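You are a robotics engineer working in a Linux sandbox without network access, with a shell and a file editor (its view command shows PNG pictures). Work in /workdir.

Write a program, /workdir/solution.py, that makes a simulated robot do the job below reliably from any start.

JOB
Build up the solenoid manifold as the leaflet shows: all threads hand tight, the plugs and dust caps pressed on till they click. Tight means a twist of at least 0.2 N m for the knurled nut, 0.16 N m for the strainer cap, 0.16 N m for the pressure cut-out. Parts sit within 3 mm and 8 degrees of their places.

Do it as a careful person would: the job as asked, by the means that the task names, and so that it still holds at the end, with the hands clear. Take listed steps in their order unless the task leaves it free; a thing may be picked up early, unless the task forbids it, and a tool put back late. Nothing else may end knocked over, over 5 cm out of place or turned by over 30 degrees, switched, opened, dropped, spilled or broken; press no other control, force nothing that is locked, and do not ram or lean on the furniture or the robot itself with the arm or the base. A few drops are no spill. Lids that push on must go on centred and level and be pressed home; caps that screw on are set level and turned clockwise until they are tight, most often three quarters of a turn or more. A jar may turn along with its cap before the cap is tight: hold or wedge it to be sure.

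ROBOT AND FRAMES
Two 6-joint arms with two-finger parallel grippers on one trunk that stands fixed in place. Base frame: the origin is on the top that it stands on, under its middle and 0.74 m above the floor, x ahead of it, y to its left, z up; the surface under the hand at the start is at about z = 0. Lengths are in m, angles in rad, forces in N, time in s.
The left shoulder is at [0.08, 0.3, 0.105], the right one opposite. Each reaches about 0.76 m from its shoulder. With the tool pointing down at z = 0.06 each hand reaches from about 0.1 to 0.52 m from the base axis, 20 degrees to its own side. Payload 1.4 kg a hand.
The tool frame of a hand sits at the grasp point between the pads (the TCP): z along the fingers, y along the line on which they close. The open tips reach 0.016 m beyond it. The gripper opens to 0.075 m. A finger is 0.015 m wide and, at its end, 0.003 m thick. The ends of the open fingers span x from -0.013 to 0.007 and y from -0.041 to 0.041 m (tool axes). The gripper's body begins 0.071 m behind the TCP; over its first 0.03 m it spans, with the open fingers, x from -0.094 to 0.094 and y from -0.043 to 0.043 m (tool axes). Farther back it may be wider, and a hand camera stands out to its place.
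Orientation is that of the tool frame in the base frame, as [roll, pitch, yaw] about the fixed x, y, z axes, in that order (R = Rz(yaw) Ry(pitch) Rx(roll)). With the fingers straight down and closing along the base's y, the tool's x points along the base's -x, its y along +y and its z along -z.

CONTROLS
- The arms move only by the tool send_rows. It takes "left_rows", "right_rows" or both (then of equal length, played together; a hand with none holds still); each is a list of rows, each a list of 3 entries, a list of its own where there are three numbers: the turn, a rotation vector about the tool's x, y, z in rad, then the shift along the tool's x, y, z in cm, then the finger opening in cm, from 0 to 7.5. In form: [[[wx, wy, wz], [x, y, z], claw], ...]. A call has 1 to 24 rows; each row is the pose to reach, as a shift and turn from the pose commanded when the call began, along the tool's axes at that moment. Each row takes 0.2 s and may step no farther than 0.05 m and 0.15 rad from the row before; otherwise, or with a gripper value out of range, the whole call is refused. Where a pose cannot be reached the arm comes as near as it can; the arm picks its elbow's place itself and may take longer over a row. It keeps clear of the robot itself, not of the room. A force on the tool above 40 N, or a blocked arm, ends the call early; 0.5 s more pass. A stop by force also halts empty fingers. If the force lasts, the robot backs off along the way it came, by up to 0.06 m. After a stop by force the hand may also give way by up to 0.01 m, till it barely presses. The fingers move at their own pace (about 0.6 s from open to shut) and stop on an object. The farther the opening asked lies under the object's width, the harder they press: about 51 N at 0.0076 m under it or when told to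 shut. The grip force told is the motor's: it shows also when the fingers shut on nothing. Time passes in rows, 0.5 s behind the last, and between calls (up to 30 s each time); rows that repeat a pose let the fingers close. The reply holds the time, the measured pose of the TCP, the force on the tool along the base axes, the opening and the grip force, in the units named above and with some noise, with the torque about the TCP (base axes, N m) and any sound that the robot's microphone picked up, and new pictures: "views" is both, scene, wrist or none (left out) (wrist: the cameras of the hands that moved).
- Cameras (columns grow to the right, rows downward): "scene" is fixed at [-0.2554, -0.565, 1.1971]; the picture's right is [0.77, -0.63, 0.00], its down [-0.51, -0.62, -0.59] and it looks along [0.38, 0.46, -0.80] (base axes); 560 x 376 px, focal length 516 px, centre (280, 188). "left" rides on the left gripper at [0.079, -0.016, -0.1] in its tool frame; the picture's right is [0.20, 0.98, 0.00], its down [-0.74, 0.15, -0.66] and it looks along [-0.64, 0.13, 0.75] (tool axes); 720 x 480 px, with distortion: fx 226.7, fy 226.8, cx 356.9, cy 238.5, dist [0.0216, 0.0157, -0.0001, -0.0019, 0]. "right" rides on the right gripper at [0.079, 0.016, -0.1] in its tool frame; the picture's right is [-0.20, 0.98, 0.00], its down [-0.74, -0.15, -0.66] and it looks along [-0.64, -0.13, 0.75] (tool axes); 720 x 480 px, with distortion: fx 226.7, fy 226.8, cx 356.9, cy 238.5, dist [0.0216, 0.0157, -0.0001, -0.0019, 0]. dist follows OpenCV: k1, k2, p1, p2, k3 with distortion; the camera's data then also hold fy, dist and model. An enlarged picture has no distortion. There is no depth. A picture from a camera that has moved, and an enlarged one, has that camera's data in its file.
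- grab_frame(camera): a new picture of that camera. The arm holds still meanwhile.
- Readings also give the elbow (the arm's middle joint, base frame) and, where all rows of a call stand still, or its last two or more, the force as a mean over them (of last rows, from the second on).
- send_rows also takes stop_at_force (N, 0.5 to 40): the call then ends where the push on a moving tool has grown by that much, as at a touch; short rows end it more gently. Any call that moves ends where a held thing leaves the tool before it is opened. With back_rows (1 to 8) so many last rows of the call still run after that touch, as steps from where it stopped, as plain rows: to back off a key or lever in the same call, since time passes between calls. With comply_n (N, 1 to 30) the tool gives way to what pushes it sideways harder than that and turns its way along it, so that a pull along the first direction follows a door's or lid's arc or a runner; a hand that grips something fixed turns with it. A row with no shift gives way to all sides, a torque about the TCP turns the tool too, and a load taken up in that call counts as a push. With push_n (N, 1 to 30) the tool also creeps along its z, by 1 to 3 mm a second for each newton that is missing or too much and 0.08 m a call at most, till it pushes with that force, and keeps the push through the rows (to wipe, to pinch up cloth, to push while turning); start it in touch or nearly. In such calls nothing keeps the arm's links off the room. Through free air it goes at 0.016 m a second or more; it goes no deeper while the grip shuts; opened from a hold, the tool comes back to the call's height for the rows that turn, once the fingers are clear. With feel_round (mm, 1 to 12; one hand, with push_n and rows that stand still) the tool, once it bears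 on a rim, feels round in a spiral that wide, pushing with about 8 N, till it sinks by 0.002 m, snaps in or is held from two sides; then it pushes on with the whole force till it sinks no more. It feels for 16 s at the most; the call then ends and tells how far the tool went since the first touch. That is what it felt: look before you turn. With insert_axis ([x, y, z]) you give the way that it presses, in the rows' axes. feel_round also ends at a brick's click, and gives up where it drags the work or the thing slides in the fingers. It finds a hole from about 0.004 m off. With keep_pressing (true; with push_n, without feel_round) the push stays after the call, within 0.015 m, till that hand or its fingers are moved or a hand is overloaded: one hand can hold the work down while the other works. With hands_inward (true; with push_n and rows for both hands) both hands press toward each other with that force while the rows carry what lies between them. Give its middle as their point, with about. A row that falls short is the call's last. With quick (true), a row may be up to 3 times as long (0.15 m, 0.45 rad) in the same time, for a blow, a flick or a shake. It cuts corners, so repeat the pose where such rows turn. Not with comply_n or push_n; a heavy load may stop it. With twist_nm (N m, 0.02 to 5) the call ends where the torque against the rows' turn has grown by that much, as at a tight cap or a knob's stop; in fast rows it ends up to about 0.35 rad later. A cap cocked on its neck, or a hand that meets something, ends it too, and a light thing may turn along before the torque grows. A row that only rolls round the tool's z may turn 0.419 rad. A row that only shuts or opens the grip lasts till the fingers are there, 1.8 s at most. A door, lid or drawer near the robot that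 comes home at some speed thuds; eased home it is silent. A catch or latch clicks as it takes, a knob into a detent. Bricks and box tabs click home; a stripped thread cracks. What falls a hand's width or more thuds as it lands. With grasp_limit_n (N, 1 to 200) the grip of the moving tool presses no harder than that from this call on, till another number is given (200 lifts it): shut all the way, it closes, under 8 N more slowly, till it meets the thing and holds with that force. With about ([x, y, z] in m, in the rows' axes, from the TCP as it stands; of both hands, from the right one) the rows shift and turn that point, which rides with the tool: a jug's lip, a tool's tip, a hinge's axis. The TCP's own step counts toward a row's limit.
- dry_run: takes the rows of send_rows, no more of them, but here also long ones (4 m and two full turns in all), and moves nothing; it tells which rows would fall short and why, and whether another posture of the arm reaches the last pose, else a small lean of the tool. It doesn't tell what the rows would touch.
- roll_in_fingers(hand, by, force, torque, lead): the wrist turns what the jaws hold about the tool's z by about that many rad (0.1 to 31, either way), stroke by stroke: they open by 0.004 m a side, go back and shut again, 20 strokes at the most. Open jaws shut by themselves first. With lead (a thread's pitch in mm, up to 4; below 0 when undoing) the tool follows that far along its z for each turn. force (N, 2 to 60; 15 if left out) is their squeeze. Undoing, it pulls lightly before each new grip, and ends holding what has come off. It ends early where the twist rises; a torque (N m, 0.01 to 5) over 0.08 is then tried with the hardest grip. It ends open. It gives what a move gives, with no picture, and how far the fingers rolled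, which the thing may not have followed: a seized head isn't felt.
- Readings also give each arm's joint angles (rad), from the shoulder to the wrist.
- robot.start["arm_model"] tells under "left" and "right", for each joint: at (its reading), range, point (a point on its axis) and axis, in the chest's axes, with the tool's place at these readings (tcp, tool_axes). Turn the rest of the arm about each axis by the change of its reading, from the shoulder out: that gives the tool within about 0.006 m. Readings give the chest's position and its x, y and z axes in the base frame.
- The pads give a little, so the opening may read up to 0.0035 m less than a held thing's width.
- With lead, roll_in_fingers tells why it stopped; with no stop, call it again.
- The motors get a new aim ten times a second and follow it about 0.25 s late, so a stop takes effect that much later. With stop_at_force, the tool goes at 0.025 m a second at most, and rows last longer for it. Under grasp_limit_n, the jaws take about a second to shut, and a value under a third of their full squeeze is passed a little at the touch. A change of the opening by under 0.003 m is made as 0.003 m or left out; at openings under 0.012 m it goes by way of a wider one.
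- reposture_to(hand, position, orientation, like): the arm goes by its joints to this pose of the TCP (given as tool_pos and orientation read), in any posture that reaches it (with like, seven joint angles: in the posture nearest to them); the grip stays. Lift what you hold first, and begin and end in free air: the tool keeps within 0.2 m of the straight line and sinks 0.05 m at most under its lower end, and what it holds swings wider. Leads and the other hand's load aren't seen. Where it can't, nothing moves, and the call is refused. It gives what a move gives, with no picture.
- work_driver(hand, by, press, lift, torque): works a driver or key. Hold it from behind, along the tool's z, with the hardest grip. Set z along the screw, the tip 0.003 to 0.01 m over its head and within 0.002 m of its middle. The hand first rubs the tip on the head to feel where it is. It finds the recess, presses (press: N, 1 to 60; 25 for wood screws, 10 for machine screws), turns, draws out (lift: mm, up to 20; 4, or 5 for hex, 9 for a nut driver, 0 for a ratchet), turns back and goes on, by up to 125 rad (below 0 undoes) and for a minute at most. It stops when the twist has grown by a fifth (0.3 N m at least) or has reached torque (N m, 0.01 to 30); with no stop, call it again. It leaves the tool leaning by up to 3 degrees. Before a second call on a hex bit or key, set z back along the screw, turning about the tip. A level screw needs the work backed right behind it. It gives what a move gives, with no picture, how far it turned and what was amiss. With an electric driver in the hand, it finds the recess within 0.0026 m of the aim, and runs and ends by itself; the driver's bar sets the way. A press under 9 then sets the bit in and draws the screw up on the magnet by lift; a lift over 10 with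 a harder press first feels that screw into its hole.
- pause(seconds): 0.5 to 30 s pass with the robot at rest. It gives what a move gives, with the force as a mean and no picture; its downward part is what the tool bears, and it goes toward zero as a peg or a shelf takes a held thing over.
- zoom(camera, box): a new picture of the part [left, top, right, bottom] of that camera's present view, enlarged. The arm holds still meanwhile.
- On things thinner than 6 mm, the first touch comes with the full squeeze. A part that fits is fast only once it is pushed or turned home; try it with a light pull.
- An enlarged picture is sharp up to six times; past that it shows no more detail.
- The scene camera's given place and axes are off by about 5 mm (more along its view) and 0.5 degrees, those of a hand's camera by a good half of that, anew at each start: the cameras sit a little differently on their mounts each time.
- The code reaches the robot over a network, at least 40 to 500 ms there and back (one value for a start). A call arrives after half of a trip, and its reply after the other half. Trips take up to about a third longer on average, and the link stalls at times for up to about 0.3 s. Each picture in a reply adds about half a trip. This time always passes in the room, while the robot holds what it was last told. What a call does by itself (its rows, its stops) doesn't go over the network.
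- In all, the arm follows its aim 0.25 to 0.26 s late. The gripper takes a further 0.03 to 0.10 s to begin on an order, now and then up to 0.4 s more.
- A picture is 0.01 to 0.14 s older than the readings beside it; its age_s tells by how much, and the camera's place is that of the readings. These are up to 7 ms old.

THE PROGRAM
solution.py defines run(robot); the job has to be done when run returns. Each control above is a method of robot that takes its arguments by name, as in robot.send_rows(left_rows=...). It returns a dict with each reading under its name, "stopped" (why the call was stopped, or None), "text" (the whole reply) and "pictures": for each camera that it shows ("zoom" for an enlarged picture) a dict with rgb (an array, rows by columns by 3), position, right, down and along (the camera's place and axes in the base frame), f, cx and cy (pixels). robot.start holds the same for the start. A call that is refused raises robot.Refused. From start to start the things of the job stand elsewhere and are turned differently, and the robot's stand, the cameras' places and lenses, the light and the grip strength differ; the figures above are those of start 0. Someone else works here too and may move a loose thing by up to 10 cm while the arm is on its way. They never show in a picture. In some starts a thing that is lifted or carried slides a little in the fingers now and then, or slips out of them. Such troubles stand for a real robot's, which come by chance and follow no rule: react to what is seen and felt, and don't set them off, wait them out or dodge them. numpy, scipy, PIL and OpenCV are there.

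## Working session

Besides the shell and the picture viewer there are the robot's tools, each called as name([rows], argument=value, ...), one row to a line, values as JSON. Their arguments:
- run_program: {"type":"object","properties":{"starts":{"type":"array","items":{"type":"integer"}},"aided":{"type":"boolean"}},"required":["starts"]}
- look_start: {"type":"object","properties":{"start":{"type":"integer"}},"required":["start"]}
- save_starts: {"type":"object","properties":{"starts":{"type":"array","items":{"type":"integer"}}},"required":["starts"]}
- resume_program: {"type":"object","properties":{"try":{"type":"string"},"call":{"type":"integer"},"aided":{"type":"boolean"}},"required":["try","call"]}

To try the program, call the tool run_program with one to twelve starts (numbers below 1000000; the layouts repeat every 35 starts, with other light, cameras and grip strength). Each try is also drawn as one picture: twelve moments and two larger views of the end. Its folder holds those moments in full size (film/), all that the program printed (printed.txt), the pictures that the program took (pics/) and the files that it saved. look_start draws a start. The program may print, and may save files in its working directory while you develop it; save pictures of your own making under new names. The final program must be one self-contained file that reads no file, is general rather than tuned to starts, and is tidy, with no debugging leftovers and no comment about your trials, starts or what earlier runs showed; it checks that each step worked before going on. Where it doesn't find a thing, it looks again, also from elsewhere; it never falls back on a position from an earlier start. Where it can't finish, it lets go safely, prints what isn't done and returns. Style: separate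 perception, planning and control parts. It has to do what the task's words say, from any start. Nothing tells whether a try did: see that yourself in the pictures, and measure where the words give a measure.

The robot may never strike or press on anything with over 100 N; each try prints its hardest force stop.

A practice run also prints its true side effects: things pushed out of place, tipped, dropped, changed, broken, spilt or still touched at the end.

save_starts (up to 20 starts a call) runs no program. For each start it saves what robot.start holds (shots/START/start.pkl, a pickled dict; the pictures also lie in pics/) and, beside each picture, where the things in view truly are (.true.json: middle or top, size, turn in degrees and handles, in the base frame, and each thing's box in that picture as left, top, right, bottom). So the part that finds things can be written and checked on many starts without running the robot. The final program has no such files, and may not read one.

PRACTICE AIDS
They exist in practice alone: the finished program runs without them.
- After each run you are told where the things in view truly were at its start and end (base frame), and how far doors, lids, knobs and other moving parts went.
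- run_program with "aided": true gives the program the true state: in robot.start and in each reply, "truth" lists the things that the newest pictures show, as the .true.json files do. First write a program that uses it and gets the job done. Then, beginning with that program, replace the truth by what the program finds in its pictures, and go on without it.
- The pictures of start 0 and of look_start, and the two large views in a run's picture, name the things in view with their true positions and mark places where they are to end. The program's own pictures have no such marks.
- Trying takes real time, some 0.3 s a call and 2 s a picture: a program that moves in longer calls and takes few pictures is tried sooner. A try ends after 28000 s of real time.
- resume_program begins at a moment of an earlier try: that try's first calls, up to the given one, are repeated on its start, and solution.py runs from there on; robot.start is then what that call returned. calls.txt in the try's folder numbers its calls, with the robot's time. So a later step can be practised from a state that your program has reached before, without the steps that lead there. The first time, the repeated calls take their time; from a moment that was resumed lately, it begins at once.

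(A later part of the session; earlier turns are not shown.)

```bash
cd /workdir && cat src/d_vision.py && cat src/b_models.py
```

```text
# =====================================================================================================================
# Perception, one picture at a time: colours, rendering, and fitting a known shape to what is seen
# =====================================================================================================================


def colour_features(rgb):
    logs = np.log(rgb.astype(np.float32) + 8)
    return np.stack([logs[..., 0] - logs[..., 1], logs[..., 2] - logs[..., 1], logs.mean(-1)], -1)


@functools.cache
def colour_table():
    """For a grid of colours relative to the bench's wood, how plausible each class is, from 0 to 1."""
    grid = np.stack(np.meshgrid(*[np.linspace(-2, 2, 81)] * 3, indexing="ij"), -1).astype(np.float32)
    density = np.zeros((ANY, *grid.shape[:3]), np.float32)
    for colour, modes in COLOUR_MODES.items():
        for share, mean, spread in modes:
            density[colour] += share / np.prod(spread) * (1 + (((grid - mean) / spread) ** 2).sum(-1) / 8) ** -5.5
    plausible = np.minimum(1, 1.5 * np.sqrt(density / np.maximum(density.max(0), 1e-3)))
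    return np.concatenate([plausible, np.ones((1, *grid.shape[:3]), np.float32)]).reshape(ANY + 1, -1)


class View:
    """A picture without distortion, with its camera's pose and the parts of the robot that hide some of it."""

    def __init__(self, picture):
        self.rgb, self.f, self.centre = picture["rgb"], picture["f"], np.array([picture["cx"], picture["cy"]]) - 0.5
        axes = np.array([picture["right"], picture["down"], picture["along"]]).T
        self.camera = pose(picture["position"], Rotation.from_matrix(axes).as_matrix())
        self.size = np.array(self.rgb.shape[1::-1])
        self.tone = cv2.GaussianBlur(self.rgb.astype(np.float32), (0, 0), 0.7)
        self.robot, self.wood = [], np.array([0.24, -0.38, 4.9])

    @property
    def eye(self):
        return self.camera[:3, 3]

    def weigh_wood(self, bodies, guess):
        """Takes the colour of the bare bench, against which all others are judged, from where no body hides it."""
        pixels = np.stack(np.meshgrid(*[np.linspace(8, size - 8, 30) for size in self.size]), -1).reshape(-1, 2)
        rays = self.rays(pixels)
        bare = (cast([*bodies, *self.robot], self.eye, rays)[1] == WOOD) & (rays[:, 2] < -0.1)
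        features, self.wood = colour_features(self.tone[self.index(pixels[bare])]), guess
        for spread in (0.14, 0.1, 0.06, 0.04):
            weights = np.exp(-0.5 * (((features - self.wood) / [spread, 1.5 * spread, 0.4]) ** 2).sum(1))
            self.wood = (weights @ features + guess) / (weights.sum() + 1)

    def shades(self):
        """For each pixel, its column of the colour table."""
        cells = np.clip(np.rint((colour_features(self.tone) - self.wood + 2) * 20), 0, 80)
        return (cells @ [81 * 81, 81, 1]).astype(np.int32)

    def project(self, points):
        local = apply(inv(self.camera), points)
        return self.f * local[..., :2] / np.maximum(local[..., 2:], 1e-3) + self.centre

    def scale(self, point):
        """Pixels to the metre at a point."""
        return self.f / max(apply(inv(self.camera), point)[2], 0.03)

    def rays(self, pixels):
        flat = (np.reshape(pixels, (-1, 2)) - self.centre) / self.f
        return unit(np.c_[flat, np.ones(len(flat))]) @ self.camera[:3, :3].T

    def on_plane(self, pixels, height):
        rays = self.rays(pixels)
        return self.eye + rays * (height - self.eye[2]) / np.minimum(rays[:, 2:], -1e-3)

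    def inside(self, pixels, margin=3):
        return ((pixels >= margin) & (pixels < self.size - 1 - margin)).all(-1)

    def index(self, pixels):
        cells = np.clip(np.rint(pixels), 0, self.size - 1).astype(int)
        return cells[..., 1], cells[..., 0]

    def suits(self, colours, pixels):
        """How well the colours of pixels suit classes."""
        return colour_table()[colours, self.shades[self.index(pixels)]]


def cast(bodies, eye, rays, blank=WOOD):
    """For each unit ray the distance, the colour class and the normal of the nearest surface."""
    depth, normal = np.full(len(rays), 9.0), np.zeros((len(rays), 3))
    colour = np.where((rays[:, 2] > -0.05) & (blank == WOOD), ANY, blank)
    for body in bodies:
        toward = body.middle - eye
        along = rays @ toward
        near = np.flatnonzero(toward @ toward - np.maximum(along, 0) ** 2 < body.shape.radius ** 2)
        local_eye, local_rays = apply(inv(body.frame), eye), rays[near] @ body.frame[:3, :3]
        for solid in body.shape.solids if len(near) else ():
            which, far, face = solid.hit(local_eye, local_rays)
            nearer = far < depth[near[which]]
            which = near[which[nearer]]
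            depth[which], colour[which] = far[nearer], solid.colour
            normal[which] = solid.normals[face[nearer]] @ body.frame[:3, :3].T
    return depth, colour, normal


class Outline:
    """Points along the edges of a body that should show in a view, with the colours on their two sides."""

    def __init__(self, view, body, others, most=600):
        local_eye = apply(inv(body.frame), view.eye)
        ends = np.concatenate([solid.corners[solid.edges[solid.outline(local_eye)]]
                               for solid in body.shape.solids if solid.sharp])
        ends = ends[(apply(inv(view.camera) @ body.frame, ends)[..., 2] > 0.02).all(1)]
        tips = view.project(apply(body.frame, ends))
        seen = ((tips.max(1) > 0) & (tips.min(1) < view.size)).all(1)
        ends, tips = ends[seen], tips[seen]
        lengths = np.linalg.norm(tips[:, 1] - tips[:, 0], axis=1)
        marks = np.arange(1, lengths.sum(), np.clip(lengths.sum() / (4 * most), 3, 8))
        edge = np.searchsorted(np.cumsum(lengths), marks)
        share = (np.cumsum(lengths)[edge] - marks) / lengths[edge]
        points = ends[edge, 1] + share[:, None] * (ends[edge, 0] - ends[edge, 1])
        pixels = view.project(apply(body.frame, points))
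        across = unit(tips[edge, 1] - tips[edge, 0]) @ [[0, 1], [-1, 0]]
        rays = view.rays([pixels, pixels - 1.5 * across, pixels + 1.5 * across])
        depth, colour, normal = (a.reshape(3, len(points), *a.shape[1:])
                                 for a in cast([body, *others, *view.robot], view.eye, rays))
        folded = ((normal[1] * normal[2]).sum(1) < 0.85) & (colour[1] != DARK)
        shown = (view.inside(pixels, 5) & (depth[0] > np.linalg.norm(points - local_eye, axis=1) - 0.6 * MM)
                 & ((colour[1] != colour[2]) | folded))
        self.view, self.points, self.across, self.colours = view, points[shown], across[shown], colour[1:, shown]
        self.pixels, self.weights = pixels[shown], np.where(colour[1] != colour[2], 1, 0.2)[shown]

    def strength(self, shifts):
        """Points by shifts: how much the picture looks like each edge that far from where it is expected."""
        view, across = self.view, self.across[:, None]
        pixels = self.pixels[:, None] + shifts
        before, after = (sum(cv2.remap(view.tone, (pixels + side * across + k * across @ [[0, 1], [-1, 0]])
                                       .astype(np.float32), None, cv2.INTER_LINEAR, borderMode=cv2.BORDER_REPLICATE)
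                             for k in (-0.8, 0.8)) for side in (-1, 1))
        step = (after - before) / ((after + before) / 2 + 50)
        mean = step.mean(2)
        contrast = np.sqrt(mean ** 2 + 3 * ((step - mean[..., None]) ** 2).sum(2))
        suited = [0.25 + 0.75 * view.suits(colour[:, None], pixels + side * across)
                  for colour, side in zip(self.colours, (-2.5, 2.5))]
        return contrast, suited[0] * suited[1]

    def best_shift(self, reach):
        """The shift of the whole outline in the picture that suits it best, and how well."""
        steps = np.linspace(-reach, reach, 2 * int(min(reach / 2, 14)) + 1)
        shifts = np.stack(np.meshgrid(steps, steps), -1).reshape(-1, 2)
        contrast, suited = self.strength(shifts)
        merit = (np.minimum(contrast / 0.15, 1) * suited).mean(0) * (1 - 0.1 * ((shifts / reach) ** 2).sum(1))
        return shifts[merit.argmax()], merit.max()

    def offsets(self, reach):
        """How far across each point the real edge lies, and how sure that is."""
        steps = np.arange(-reach - 1, reach + 2)
        contrast, suited = self.strength(steps[:, None] * self.across[:, None])
        left, middle, right = contrast[:, :-2], contrast[:, 1:-1], contrast[:, 2:]
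        offset = steps[1:-1] + np.clip(0.5 * (right - left) / (2 * middle - right - left + 1e-9), -0.5, 0.5)
        peak = ((middle >= left) & (middle > right)) * suited[:, 1:-1]
        best = (peak * np.minimum(middle, 0.4) ** 0.7 * np.exp(-(offset / reach) ** 2)).argmax(1)
        rows = np.arange(len(best))
        return offset[rows, best], (np.minimum(1, middle / 0.15) * peak)[rows, best]

    def gradient(self, frame):
        """How far each point moves across its edge in the picture for a step of the body's frame."""
        view, world = self.view, apply(frame, self.points)
        local = apply(inv(view.camera), world)
        slope = np.c_[self.across, -(self.across * local[:, :2]).sum(1) / local[:, 2]] * view.f / local[:, 2:]
        slope = slope @ view.camera[:3, :3].T
        return np.c_[slope, np.cross(world - frame[:3, 3], slope)]


Fit = collections.namedtuple("Fit", "frame quality information count")


def fit(view, body, others, spread, reach, start=None):
    """The pose that suits a body's edges best, given the covariance of its present one and a search width (px)."""
    prior, frame = np.linalg.inv(spread), body.frame if start is None else start
    result = Fit(frame, 0.0, np.zeros((6, 6)), 0)
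    for width in ([reach, 10] if reach > 12 else [reach] if reach > 6 else []) + [6, 4, 3, 3]:
        outline = Outline(view, Body(body.shape, frame), others)
        if len(outline.points) < 12:
            return result
        if width > 6:
            offset, sure = outline.across @ outline.best_shift(width)[0], np.ones(len(outline.points))
        else:
            offset, sure = outline.offsets(width)
        slope, step = outline.gradient(frame), np.zeros(6)
        worth = min(0.5, 60 / len(offset)) / max(1, width / 3) ** 2
        for _ in range(6):
            weights = worth * sure / (1 + ((offset - slope @ step) / max(1, width / 3) / (1 + 99 * (width > 6))) ** 2) ** 2
            information = slope.T @ (slope * weights[:, None])
            step = np.linalg.solve(information + prior, slope.T @ (weights * offset) - prior @ difference(frame, body.frame))
        frame = nudged(frame, step)
        quality = np.average(sure * (np.abs(offset - slope @ step) < 1.3), weights=outline.weights)
        result = Fit(frame, quality, information, len(offset))
    return result


def best_fit(view, body, others, spread, reach, enough, starts=(None,), retries=0):
    """The best of the fits from some starts, and from random ones as long as none is of enough quality."""
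    fits = [fit(view, body, others, spread, reach if start is None else 10, start) for start in starts]
    while retries and max(found.quality for found in fits) < enough:
        start = nudged(body.frame, np.linalg.cholesky(spread) @ RANDOM.normal(size=6))
        fits.append(fit(view, body, others, spread, reach, start))
        retries -= 1
    best = max(fits, key=lambda found: found.quality * min(found.count, 60))
    return fit(view, body, others, spread, 6, best.frame)


Match = collections.namedtuple("Match", "frame gain quality shown")


def match(view, shape, frames, others, reach):
    """Renders poses of a shape and slides them over the picture by up to reach (m); gives the best of each.

    The gain is the area (square mm) that the shape explains better than the other bodies and the bench do."""
    middle = apply(frames[0], shape.middle)
    cell, half = shape.radius / 17, 21
    slide, pitch = int(reach / cell) + 1, cell * view.scale(middle)
    steps = np.arange(-half - slide, half + slide + 1) * pitch
    pixels = view.project(middle) + np.stack(np.meshgrid(steps, steps), -1)
    depth, behind, _ = cast([*others, *view.robot], view.eye, view.rays(pixels))
    depth, behind = depth.reshape(pixels.shape[:2]), behind.reshape(pixels.shape[:2])
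    shown = view.inside(pixels) & (depth > np.linalg.norm(middle - view.eye) - min(shape.radius, 0.03))
    suits = sum(view.suits(slice(None), pixels + pitch * np.array(corner))
                for corner in itertools.product((-0.25, 0.25), repeat=2)) / 4
    square = np.ones((3, 3), np.uint8)
    known = np.max([suits[c] * cv2.dilate(np.uint8(behind == c), square) for c in np.unique(behind)], axis=0)
    rays = view.rays(pixels[slide:-slide, slide:-slide])
    drawn = np.array([cast([Body(shape, frame)], view.eye, rays, blank=-1)[1] for frame in frames])
    inner = drawn >= 0
    rim = np.array([cv2.dilate(np.uint8(mask).reshape(2 * half + 1, -1), square, iterations=3).ravel()
                    for mask in inner]) & ~inner

    def total(values, masks):
        windows = np.lib.stride_tricks.sliding_window_view(np.float32(values * shown), (2 * half + 1,) * 2)
        return windows.reshape(-1, masks.shape[1]) @ np.float32(masks.T)

    agreed = sum(total(suits[c], drawn == c) for c in np.unique(drawn[inner]))
    area, stray = total(1, inner), total(1 - known, rim)
    gain = (agreed - total(known, inner) - 0.5 * stray) * (cell / MM) ** 2
    quality = np.minimum(agreed / (area + 1), 1 - stray / (total(1, rim) + 1))
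    matches = []
    for k, best in enumerate(gain.argmax(0)):
        centre = apply(frames[k], shape.middle)
        shift = (np.array(divmod(best, 2 * slide + 1))[::-1] - slide) * pitch
        moved = shifted(frames[k], view.on_plane(view.project(centre) + shift, centre[2])[0] - centre)
        matches.append(Match(moved, gain[best, k], quality[best, k], area[best, k] / (inner[k].sum() + 1)))
    return sorted(matches, key=lambda found: -found.gain)


def presence(view, body, others):
    """From -1 to 1: how much better the picture's colours suit the scene with a body than without it."""
    steps = np.linspace(-1, 1, 41) * body.shape.radius * view.scale(body.middle)
    pixels = view.project(body.middle) + np.stack(np.meshgrid(steps, steps), -1).reshape(-1, 2)
    pixels = pixels[view.inside(pixels)]
    there, gone = (cast([*bodies, *others, *view.robot], view.eye, view.rays(pixels))[1] for bodies in ([body], []))
    telling = (there != gone) & (there != ANY) & (gone != ANY)
    return (view.suits(there, pixels) - view.suits(gone, pixels))[telling].sum() / (telling.sum() + 60)
# =====================================================================================================================
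# Models: the parts, the fixtures and the robot, with sizes in millimetres
# =====================================================================================================================

WOOD, DARK, SLATE, LIGHT, STEEL, BRASS, COPPER, RED, GREEN, BLUE, ANY = range(11)
< truncated lines 262-267 >
...: [(1, (-0.14, 0.27, -0.75), (0.06, 0.08, 0.35))],
    LIGHT: [(0.6, (-0.17, 0.26, 0.2), (0.05, 0.07, 0.25)), (0.4, (-0.14, 0.23, -0.5), (0.06, 0.08, 0.35))],
    STEEL: [(0.7, (0, 0.04, -0.55), (0.07, 0.12, 0.35)), (0.3, (-0.16, 0.27, 0), (0.05, 0.07, 0.4))],
    BRASS: [(0.9, (0.1, -0.65, -0.7), (0.12, 0.22, 0.55)), (0.1, (-0.21, -0.15, 0.35), (0.05, 0.22, 0.2))],
    COPPER: [(1, (0.38, -0.18, -0.5), (0.2, 0.17, 0.45))],
    RED: [(1, (1.1, 0.2, -0.85), (0.24, 0.13, 0.45))],
    GREEN: [(1, (-0.9, -0.28, -1.0), (0.3, 0.18, 0.5))],
    BLUE: [(1, (-0.62, 0.85, -0.65), (0.18, 0.16, 0.5))],
}

TOOL_DOWN = np.diag([-1.0, 1.0, -1.0])
TIP = 16 * MM
WIDEST = 75 * MM

# A grip closes through a point at a height on the part's axis (or aside from it), with the finger tips a depth beyond
# that point, which lies a lead ahead of their middle. Its turns (degrees) take the part's y axis to the line of closing.
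ALONG_X, ALONG_Y, ALONG_Z = (90 * Z, 270 * Z), (0 * Z, 180 * Z), (90 * X, 270 * X)
Grip = collections.namedtuple("Grip", "width height depth turns cost aside lead", defaults=[ALONG_Y[:1], 0, 0, 0])
Grasp = collections.namedtuple("Grasp", "frame width cost")


class Kind:
    """A kind of part, standing on its origin: its looks, its hull, the sides it can rest on and its grasps.

    It is carried with a squeeze (N), by fingers that shut no farther than the narrowest opening (mm)."""

    def __init__(self, name, solids, hull, ups, grips, squeeze, narrowest=0, turned=True):
        self.name, self.shape, self.hull = name, Shape(solids), Shape(hull)
        self.squeeze, self.narrowest = squeeze, narrowest * MM
        self.turned, self.height = turned, self.hull.corners[:, 2].max()
        self.colour = max(solids, key=lambda solid: solid.half.prod()).colour
        self.rests = [self.resting(up) for up in ups]
        slants = np.arange(15, 180 if np.min(ups, axis=0)[2] < 0 else 90, 30) * DEG
        self.leanings = [self.resting(rot(yaw * Z) @ rot(slant * Y) @ Z) for slant in slants
                         for yaw in np.arange(0, 6, 9 if turned else 0.52 / np.sin(slant))]
        self.grasps = [Grasp(pose(np.array([0, grip.aside, grip.height]) * MM, turn * DEG)
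                             @ pose(turn=rot(pitch * DEG * Y) @ TOOL_DOWN)
                             @ pose((-grip.lead * MM, 0, grip.depth * MM - TIP)), grip.width * MM, grip.cost)
                       for grip in grips for turn in grip.turns for pitch in np.arange(-180, 180, 7.5)]
        # The turns about its axis that leave the part as it is.
        self.spins = np.array([pose(turn=spin * DEG * Z) for spin in range(0, 360, 15 if turned else 360)])

    def resting(self, up):
        """The pose in which the part, with one of its directions up, touches the bench over the origin."""
        turn = rot(np.pi * X if up[2] < -0.99 else turn_between(up, Z))
        return pose(-(self.hull.corners @ turn[2]).min() * Z - (turn @ self.hull.middle) * (1, 1, 0), turn)


def coil_solids(colour):
    walls = [((-13.3, -11), (-10.3, 10.3)), ((11, 13.3), (-10.3, 10.3)), ((-13.3, 13.3), (8.1, 10.3)),
             ((-13.3, 13.3), (-10.3, -8.1))]
    return [block((-19, 19), (-19, 19), (0, 40), colour), rod(12.6, 39, 40.05, LIGHT), rod(7.1, 39, 40.1, ANY),
            block((-14.3, 14.3), (-19.05, 0), (25.5, 36), LIGHT), block((-13.4, 13.4), (-52, -19), (0.4, 10.4), colour),
            *[block(xs, ys, (10.4, 20.8), DARK, at=(0, -39, 0)) for xs, ys in walls]]


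def coil_kind(name, colour):
    hull = [block((-19, 19), (-19, 19), (0, 40), ANY), block((-13.4, 13.4), (-52, -19), (0.4, 20.8), ANY)]
    return Kind(name, coil_solids(colour), hull, [Z, X, -X, -Y, -Z],
                [Grip(38, 19, 7, ALONG_X), Grip(38, 31, 6, ALONG_Y, 0.3), Grip(38, 31, 5, ALONG_X, 0.6)], 30, turned=False)


def dust_cap_kind(name, colour):
    return Kind(name, [lathe([(10.8, 0), (10.8, 13.9), (9.9, 16)], colour)], [rod(10.8, 0, 16, ANY, sides=12)],
                [Z, X, -Z], [Grip(21.6, 9, 5)], 35)


RING = Kind("seal ring", tube(8, 12, 0, 8, DARK), [rod(11.6, 0, 8, ANY, sides=12)], [Z, X],
            [Grip(23, 4, 2.5), Grip(23, 3.5, 0.3, cost=0.4, lead=3.5)], 8, narrowest=22.6)
NUT = Kind("knurled nut", [lathe([(12.3, 0), (13.6, 2), (13.6, 14.5), (12.6, 16)], BRASS), rod(6, -0.05, 16.05, ANY)],
           [rod(13.5, 0, 16, ANY, sides=12)], [Z, X], [Grip(27, 10.5, 3.5)], 25)
STRAINER_CAP = Kind("strainer cap", [lathe([(17.75, 0), (17.75, 24.7), (15.9, 27)], BRASS), rod(13, -0.05, 1, ANY)],
                    [rod(17.75, 0, 27, ANY, sides=12)], [Z, X, -Z], [Grip(35.5, 17, 7)], 30)
STRAINER = Kind("mesh strainer", [rod(9.85, 0, 41.9, STEEL), rod(10, 41.9, 48, STEEL), rod(10, 48, 48.02, LIGHT),
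                                  rod(7.6, 47, 48.05, DARK)],
                [rod(10, 0, 48, ANY, sides=12)], [Z, X], [Grip(20, 39, 6), Grip(20, 30, 5, cost=0.3)], 10)
CUT_OUT = Kind("pressure cut-out",
               [rod(8.6, 0, 10.3, BRASS, sharp=False), lathe([(10.8, 10.3), (13.2, 11.9), (13.2, 18.6)], STEEL),
                rod(13.5, 18.6, 22.5, RED), lathe([(14, 22.5), (14, 43.5), (12.2, 45)], LIGHT), rod(7.7, 45, 46, DARK)],
               [rod(9, 0, 10.3, ANY, sides=12), rod(13.2, 10.3, 46, ANY, sides=12)], [X, Z, -Z],
               [Grip(26.5, 32, 6), Grip(46, 23, 5, ALONG_Z, 1)], 25)
PLUG = Kind("coil plug",
            [block((-9.3, 9.3), (-6.85, 6.85), (0, 9.3), DARK), block((-12.5, 12.5), (-12.5, 12.5), (9.3, 36), LIGHT, 2.5),
             rod(7.4, 12.5, 18.5, LIGHT, at=(0, 0, 22.9), axis=-Y, sides=6),
             lathe([(6.75, 18.5), (6.75, 25.2), (5.8, 25.9)], DARK, at=(0, 0, 22.9), axis=-Y)],
            [block((-9.3, 9.3), (-6.85, 6.85), (0, 9.3), ANY), block((-12.5, 12.5), (-12.5, 12.5), (9.3, 36), ANY),
             rod(7.4, 12.5, 25.9, ANY, at=(0, 0, 22.9), axis=-Y, sides=8)], [X, -X, Z, -Y, -Z],
            [Grip(25, 25, 6, ALONG_X), Grip(38.4, 22.9, 6, ALONG_Y, 0.3, -6.7), Grip(36, 18, 4, ALONG_Z, 0.3)], 30,
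            turned=False)
RED_CAP, BLUE_CAP = dust_cap_kind("red dust cap", RED), dust_cap_kind("blue dust cap", BLUE)
BLUE_COIL, GREEN_COIL = coil_kind("blue coil", BLUE), coil_kind("green coil", GREEN)
RED_COIL = coil_kind("red coil", RED)

POSTS = (-72, 0, 72)
HOUSING, NIPPLE, STUB = -148, 148, 61.9


def manifold_solids():
    """The manifold about the bench under its middle post; x runs from the housing to the nipple, y to the back."""
    solids = [block((-184, 184), (-29.1, 84.1), (0, 8), SLATE), rod(7, HOUSING, NIPPLE, COPPER, at=(0, 0, 28.6), axis=X),
              block((-45.3, 45.3), (-24.9, -12.3), (8, 8.1), LIGHT)]
    for x in POSTS:
        at, branch = (x, 0, 0), (x, 0, 28.6)
        solids += [block((-17, 17), (-16, 16), (15.5, 40), BRASS, 3, at=at),
                   rod(13.7, 40, 48.1, BRASS, at=at, sides=6, phase=np.pi / 6), rod(7, 48.1, 94.3, STEEL, at=at),
                   lathe([(5.8, 94.3), (5.8, 103), (5.2, 105.4)], STEEL, at=at),
                   block((-13.25, 13.25), (19.8, 22.7), (35.4, 71.2), STEEL, at=at),
                   rod(5.75, 0, 65.75, COPPER, at=branch, axis=Y), rod(6.7, 65.75, 77.2, BRASS, at=branch, axis=Y)]
    housing, nipple = (HOUSING, 0, 0), (NIPPLE, 0, 0)
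    solids += [rod(14.55, 8, 72.7, BRASS, at=housing), rod(12.8, 72.7, 85.7, BRASS, at=housing),
               rod(10.7, 84.7, 85.75, ANY, at=housing), rod(11.2, 17.3, 44, BRASS, at=nipple, sides=6),
               rod(4, 44, 56.7, COPPER, at=nipple), rod(7.1, 56.7, 62.7, BRASS, at=nipple, sides=6),
               lathe([(5.4, 62.7), (5.4, 71.3), (3.6, 73.7)], BRASS, at=nipple)]
    for x, side, colour in ((HOUSING, -1, RED), (NIPPLE, 1, BLUE)):
        solids += [rod(7.4, 0, STUB - 8, COPPER, at=(x, 0, 28.6), axis=Y), rod(7.4, 36.6, 65.1, COPPER, at=(x, STUB, 0)),
                   rod(6.5, 64.1, 65.15, ANY, at=(x, STUB, 0)),
                   rod(7.4, -8, 8, COPPER, at=(x, STUB - 5, 33.6), axis=unit(Y + Z), sharp=False),
                   block((x - 14.2, x + 14.2), (47.1, 77), (8, 8.1), colour),
                   block((-7.4, 7.4), (-14.2, 14.2), (8, 34.5), COPPER, at=(110 * side, 0, 0)),
                   *[rod(4.7, 8, 13, STEEL, at=(110 * side, y, 0), sides=6) for y in (-17.1, 70.4)]]
    return solids


MANIFOLD = Shape(manifold_solids())

# A part's place on the manifold (on a coil, if it has a base), how it goes on, the heights of its foot where it meets
# its seat, where it comes to rest without force and where it ends, and the turn (rad) that takes a thread home.
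Step = collections.namedtuple("Step", "kind place method mouth rest seat turn base", defaults=[0, None])
COIL_STEPS = [Step(kind, (x, 0), "slide", 105.5, 56, 56) for kind, x in zip((BLUE_COIL, GREEN_COIL, RED_COIL), POSTS)]
STEPS = [Step(STRAINER, (HOUSING, 0), "slide", 86, 58, 52),
         Step(RED_CAP, (HOUSING, STUB), "press", 65.5, 57, 56), Step(BLUE_CAP, (NIPPLE, STUB), "press", 65.5, 57, 56),
         Step(STRAINER_CAP, (HOUSING, 0), "screw", 86, 83, 78.3, 16), Step(CUT_OUT, (NIPPLE, 0), "screw", 74, 71, 65, 22),
         *[Step(RING, (x, 0), "slide", 105.5, 62, 48.1) for x in POSTS], *COIL_STEPS,
         *[Step(NUT, (x, 0), "screw", 105.5, 102, 96, 39) for x in POSTS],
         *[Step(PLUG, (0, -39), "press", 77, 75, 69, base=coil) for coil in COIL_STEPS]]

# What stands at a fixed place beside the manifold: the plug holder, the cans, the rail, and the floor round the bench.
HOLDER = Shape([block((-95, 95), (-22, 22), (0, 13), WOOD, at=(319, -26, 0)),
                *[block((-14.5, 14.5), (-13, 13), (13, 21), WOOD, at=(319 + x, -26, 0)) for x in (-64, 0, 64)]])
BACKGROUND = Shape([rod(50, 0, 260, ANY, at=(-505, 323, 0), sides=8), rod(50, 0, 260, ANY, at=(-610, 332, 0), sides=8),
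                    block((-1500, 1500), (385, 1500), (0, 60), ANY), block((-1500, 1500), (440, 1500), (0, 300), ANY)])
FLOOR = Shape([block((-2500, -680), (-1500, 400), (-1, 0), ANY), block((680, 2500), (-1500, 400), (-1, 0), ANY),
               block((-700, 700), (-1500, -395), (-1, 0), ANY)])


def leaflet_shape(half_width, ahead, foot):
    """The leaning board about the middle of its lower edge, and the foot behind it."""
    board = [block((-half_width, half_width), (-ahead, 2), (0, 299 + ahead), LIGHT),
             block((-200, 200), (-0.1, 0), (10, 287), ANY, sharp=False)]
    return Shape([*[solid.moved(pose(4 * MM * Z, -30.5 * DEG * X)) for solid in board],
                  block((-half_width, half_width), (20, 190), (0, foot), ANY, sharp=False)])


LEAFLET, LEAFLET_HULL, LEAFLET_ROOM = leaflet_shape(211, 0, 2), leaflet_shape(217, 4, 25), leaflet_shape(320, 30, 25)
LEAFLET_PLACE = pose((0.03, 0.183, 0))

# Where the manifold and the leaflet may stand before the robot, as long as they have not been found.
UNEXPLORED = Shape([block((200, 900), (-600, 600), (0, 106), ANY), block((520, 900), (-600, 600), (0, 300), ANY)])


def capsule(start, end, radius):
    """A solid round a line between two points."""
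    start, line = np.array(start, float), np.subtract(end, start)
    length = np.linalg.norm(line)
    return lathe([(0.6 * radius, -radius), (radius, -0.4 * radius), (radius, length + 0.4 * radius),
                  (0.6 * radius, length + radius)], ANY, at=start, axis=line / length, sides=10)


def beads(start, end, radius):
    """Spheres (x, y, z, radius in metres) along a line between two points."""
    count = 2 + int(np.linalg.norm(np.subtract(end, start)) / max(1.1 * radius, 5))
    return np.c_[np.linspace(start, end, count), np.full(count, radius)] * MM


MAST = Shape([rod(57, 0, 45, ANY, sides=12), capsule((0, 0, 40), (0, 0, 65), 41), capsule((-2, 0, 77), (-158, 0, 535), 24),
              capsule((-158, 0, 535), (-157, 0, 675), 30), capsule((-122, -38, 665), (-122, 38, 665), 38)])
PEDESTAL = Shape([rod(47, 0, 130, ANY, sides=12)])
FOOT_PLATE = Shape([block((-42, 42), (-104, 104), (0, 2), ANY)])

# The zone round each foot from which the robot itself holds back these spheres on a hand.
GUARDED = Shape([block((-96, 36), (-110, 110), (0, 60), ANY), rod(60, 0, 160, ANY, sides=12)])
GUARDED_BEADS = np.concatenate([beads((83, 0, -108), (85, 0, -114), 20),
                                *[beads((x, 50 * side, -60), (-5, 28 * side, 0), 18) for x in (-70, -5) for side in (-1, 1)]])

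# Capsules on each moving link, in the upright posture and about the turntable's axis.
LIMBS = {1: [((20, 0, 105), (20, 0, 369), 40), ((20, -12, 369), (20, 12, 369), 46)],
         2: [((20, 0, 369), (-40, 0, 420), 46), ((-40, 0, 420), (-40, 0, 614), 38)],
         3: [((-40, -12, 614), (-40, 12, 614), 38), ((-60, 0, 630), (-95, 0, 688), 36)],
         4: [((-40, 0, 680), (-40, 0, 740), 33)]}
LIMB_SHAPES = {link: Shape([capsule(*limb) for limb in limbs]) for link, limbs in LIMBS.items()}
LIMB_BEADS = {link: np.concatenate([beads(*limb) for limb in limbs]) for link, limbs in LIMBS.items()}
LIMB_BEADS[1] = LIMB_BEADS[1][LIMB_BEADS[1][:, 2] > 0.2]

# A finger in the tool's frame, level by level: z, its back's x, and its inner and outer y beyond half the opening.
FINGER = [(15.8, -4.4, 0, 2.7), (2.6, -15.9, 0, 5.3), (-10.3, -26.9, 0.7, 7.2), (-35.6, -51, 2.4, 17.9),
          (-52.4, -75, 4.1, 25.7)]
FINGER_FRONT = 6.3
PALM = Shape([block((-100, 8), (-66, 66), (-90, -50), ANY)])
HAND = Shape([*PALM.solids, capsule((-44, 0, -100), (-44, 0, -130), 32), block((0, 97), (-30, 30), (-126, -95), ANY)])


@functools.lru_cache(64)
def finger_shape(gap):
    """Both fingers at an opening in millimetres."""
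    solids = []
    for side in (-1, 1):
        rings = np.array([[(x, side * (gap / 2 + y), z) for x, y in
                           ((FINGER_FRONT, inner), (FINGER_FRONT, outer), (back, outer), (back, inner))]
                          for z, back, inner, outer in FINGER]) * MM
        solids += [Solid(rings[k:k + 2], DARK) for k in range(len(rings) - 1)]
    return Shape(solids)


@functools.lru_cache(64)
def hand_beads(gap, camera_y):
    """Spheres that fill the gripper and its camera in the tool's frame, at an opening in millimetres."""
    levels = np.array(FINGER[::-1])
    spheres = []
    for z in (14.4, 10.5, 6, 1, -5, -12, -20, -29, -39, -50):
        back, inner, outer = (np.interp(z, levels[:, 0], levels[:, k]) for k in (1, 2, 3))
        radius, back = (outer - inner) / 2, back - 2.5
        for y in (gap / 2 + inner + radius) * np.array([-1, 1]):
            spheres.append(beads((FINGER_FRONT + 1 - radius, y, z), (back + radius, y, z), radius))
    spheres += [beads((-85, y, -76), (-8, y, -76), 16) for y in (-28, 0, 28)]
    spheres += [beads((-92, -36, z), (-92, 36, z), 8) for z in (-62, -100)]
    spheres += [beads((-44, 0, -95), (-44, 0, -125), 31), beads((-10, camera_y, -100), (70, camera_y, -112), 9),
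                beads((83, camera_y, -108), (85, camera_y, -114), 18)]
    spheres = np.concatenate(spheres)
    spheres[:, 3] += 0.012 * np.linalg.norm(spheres[:, :3] - TIP * Z, axis=1) * (spheres[:, 2] < 0)
    return spheres
```

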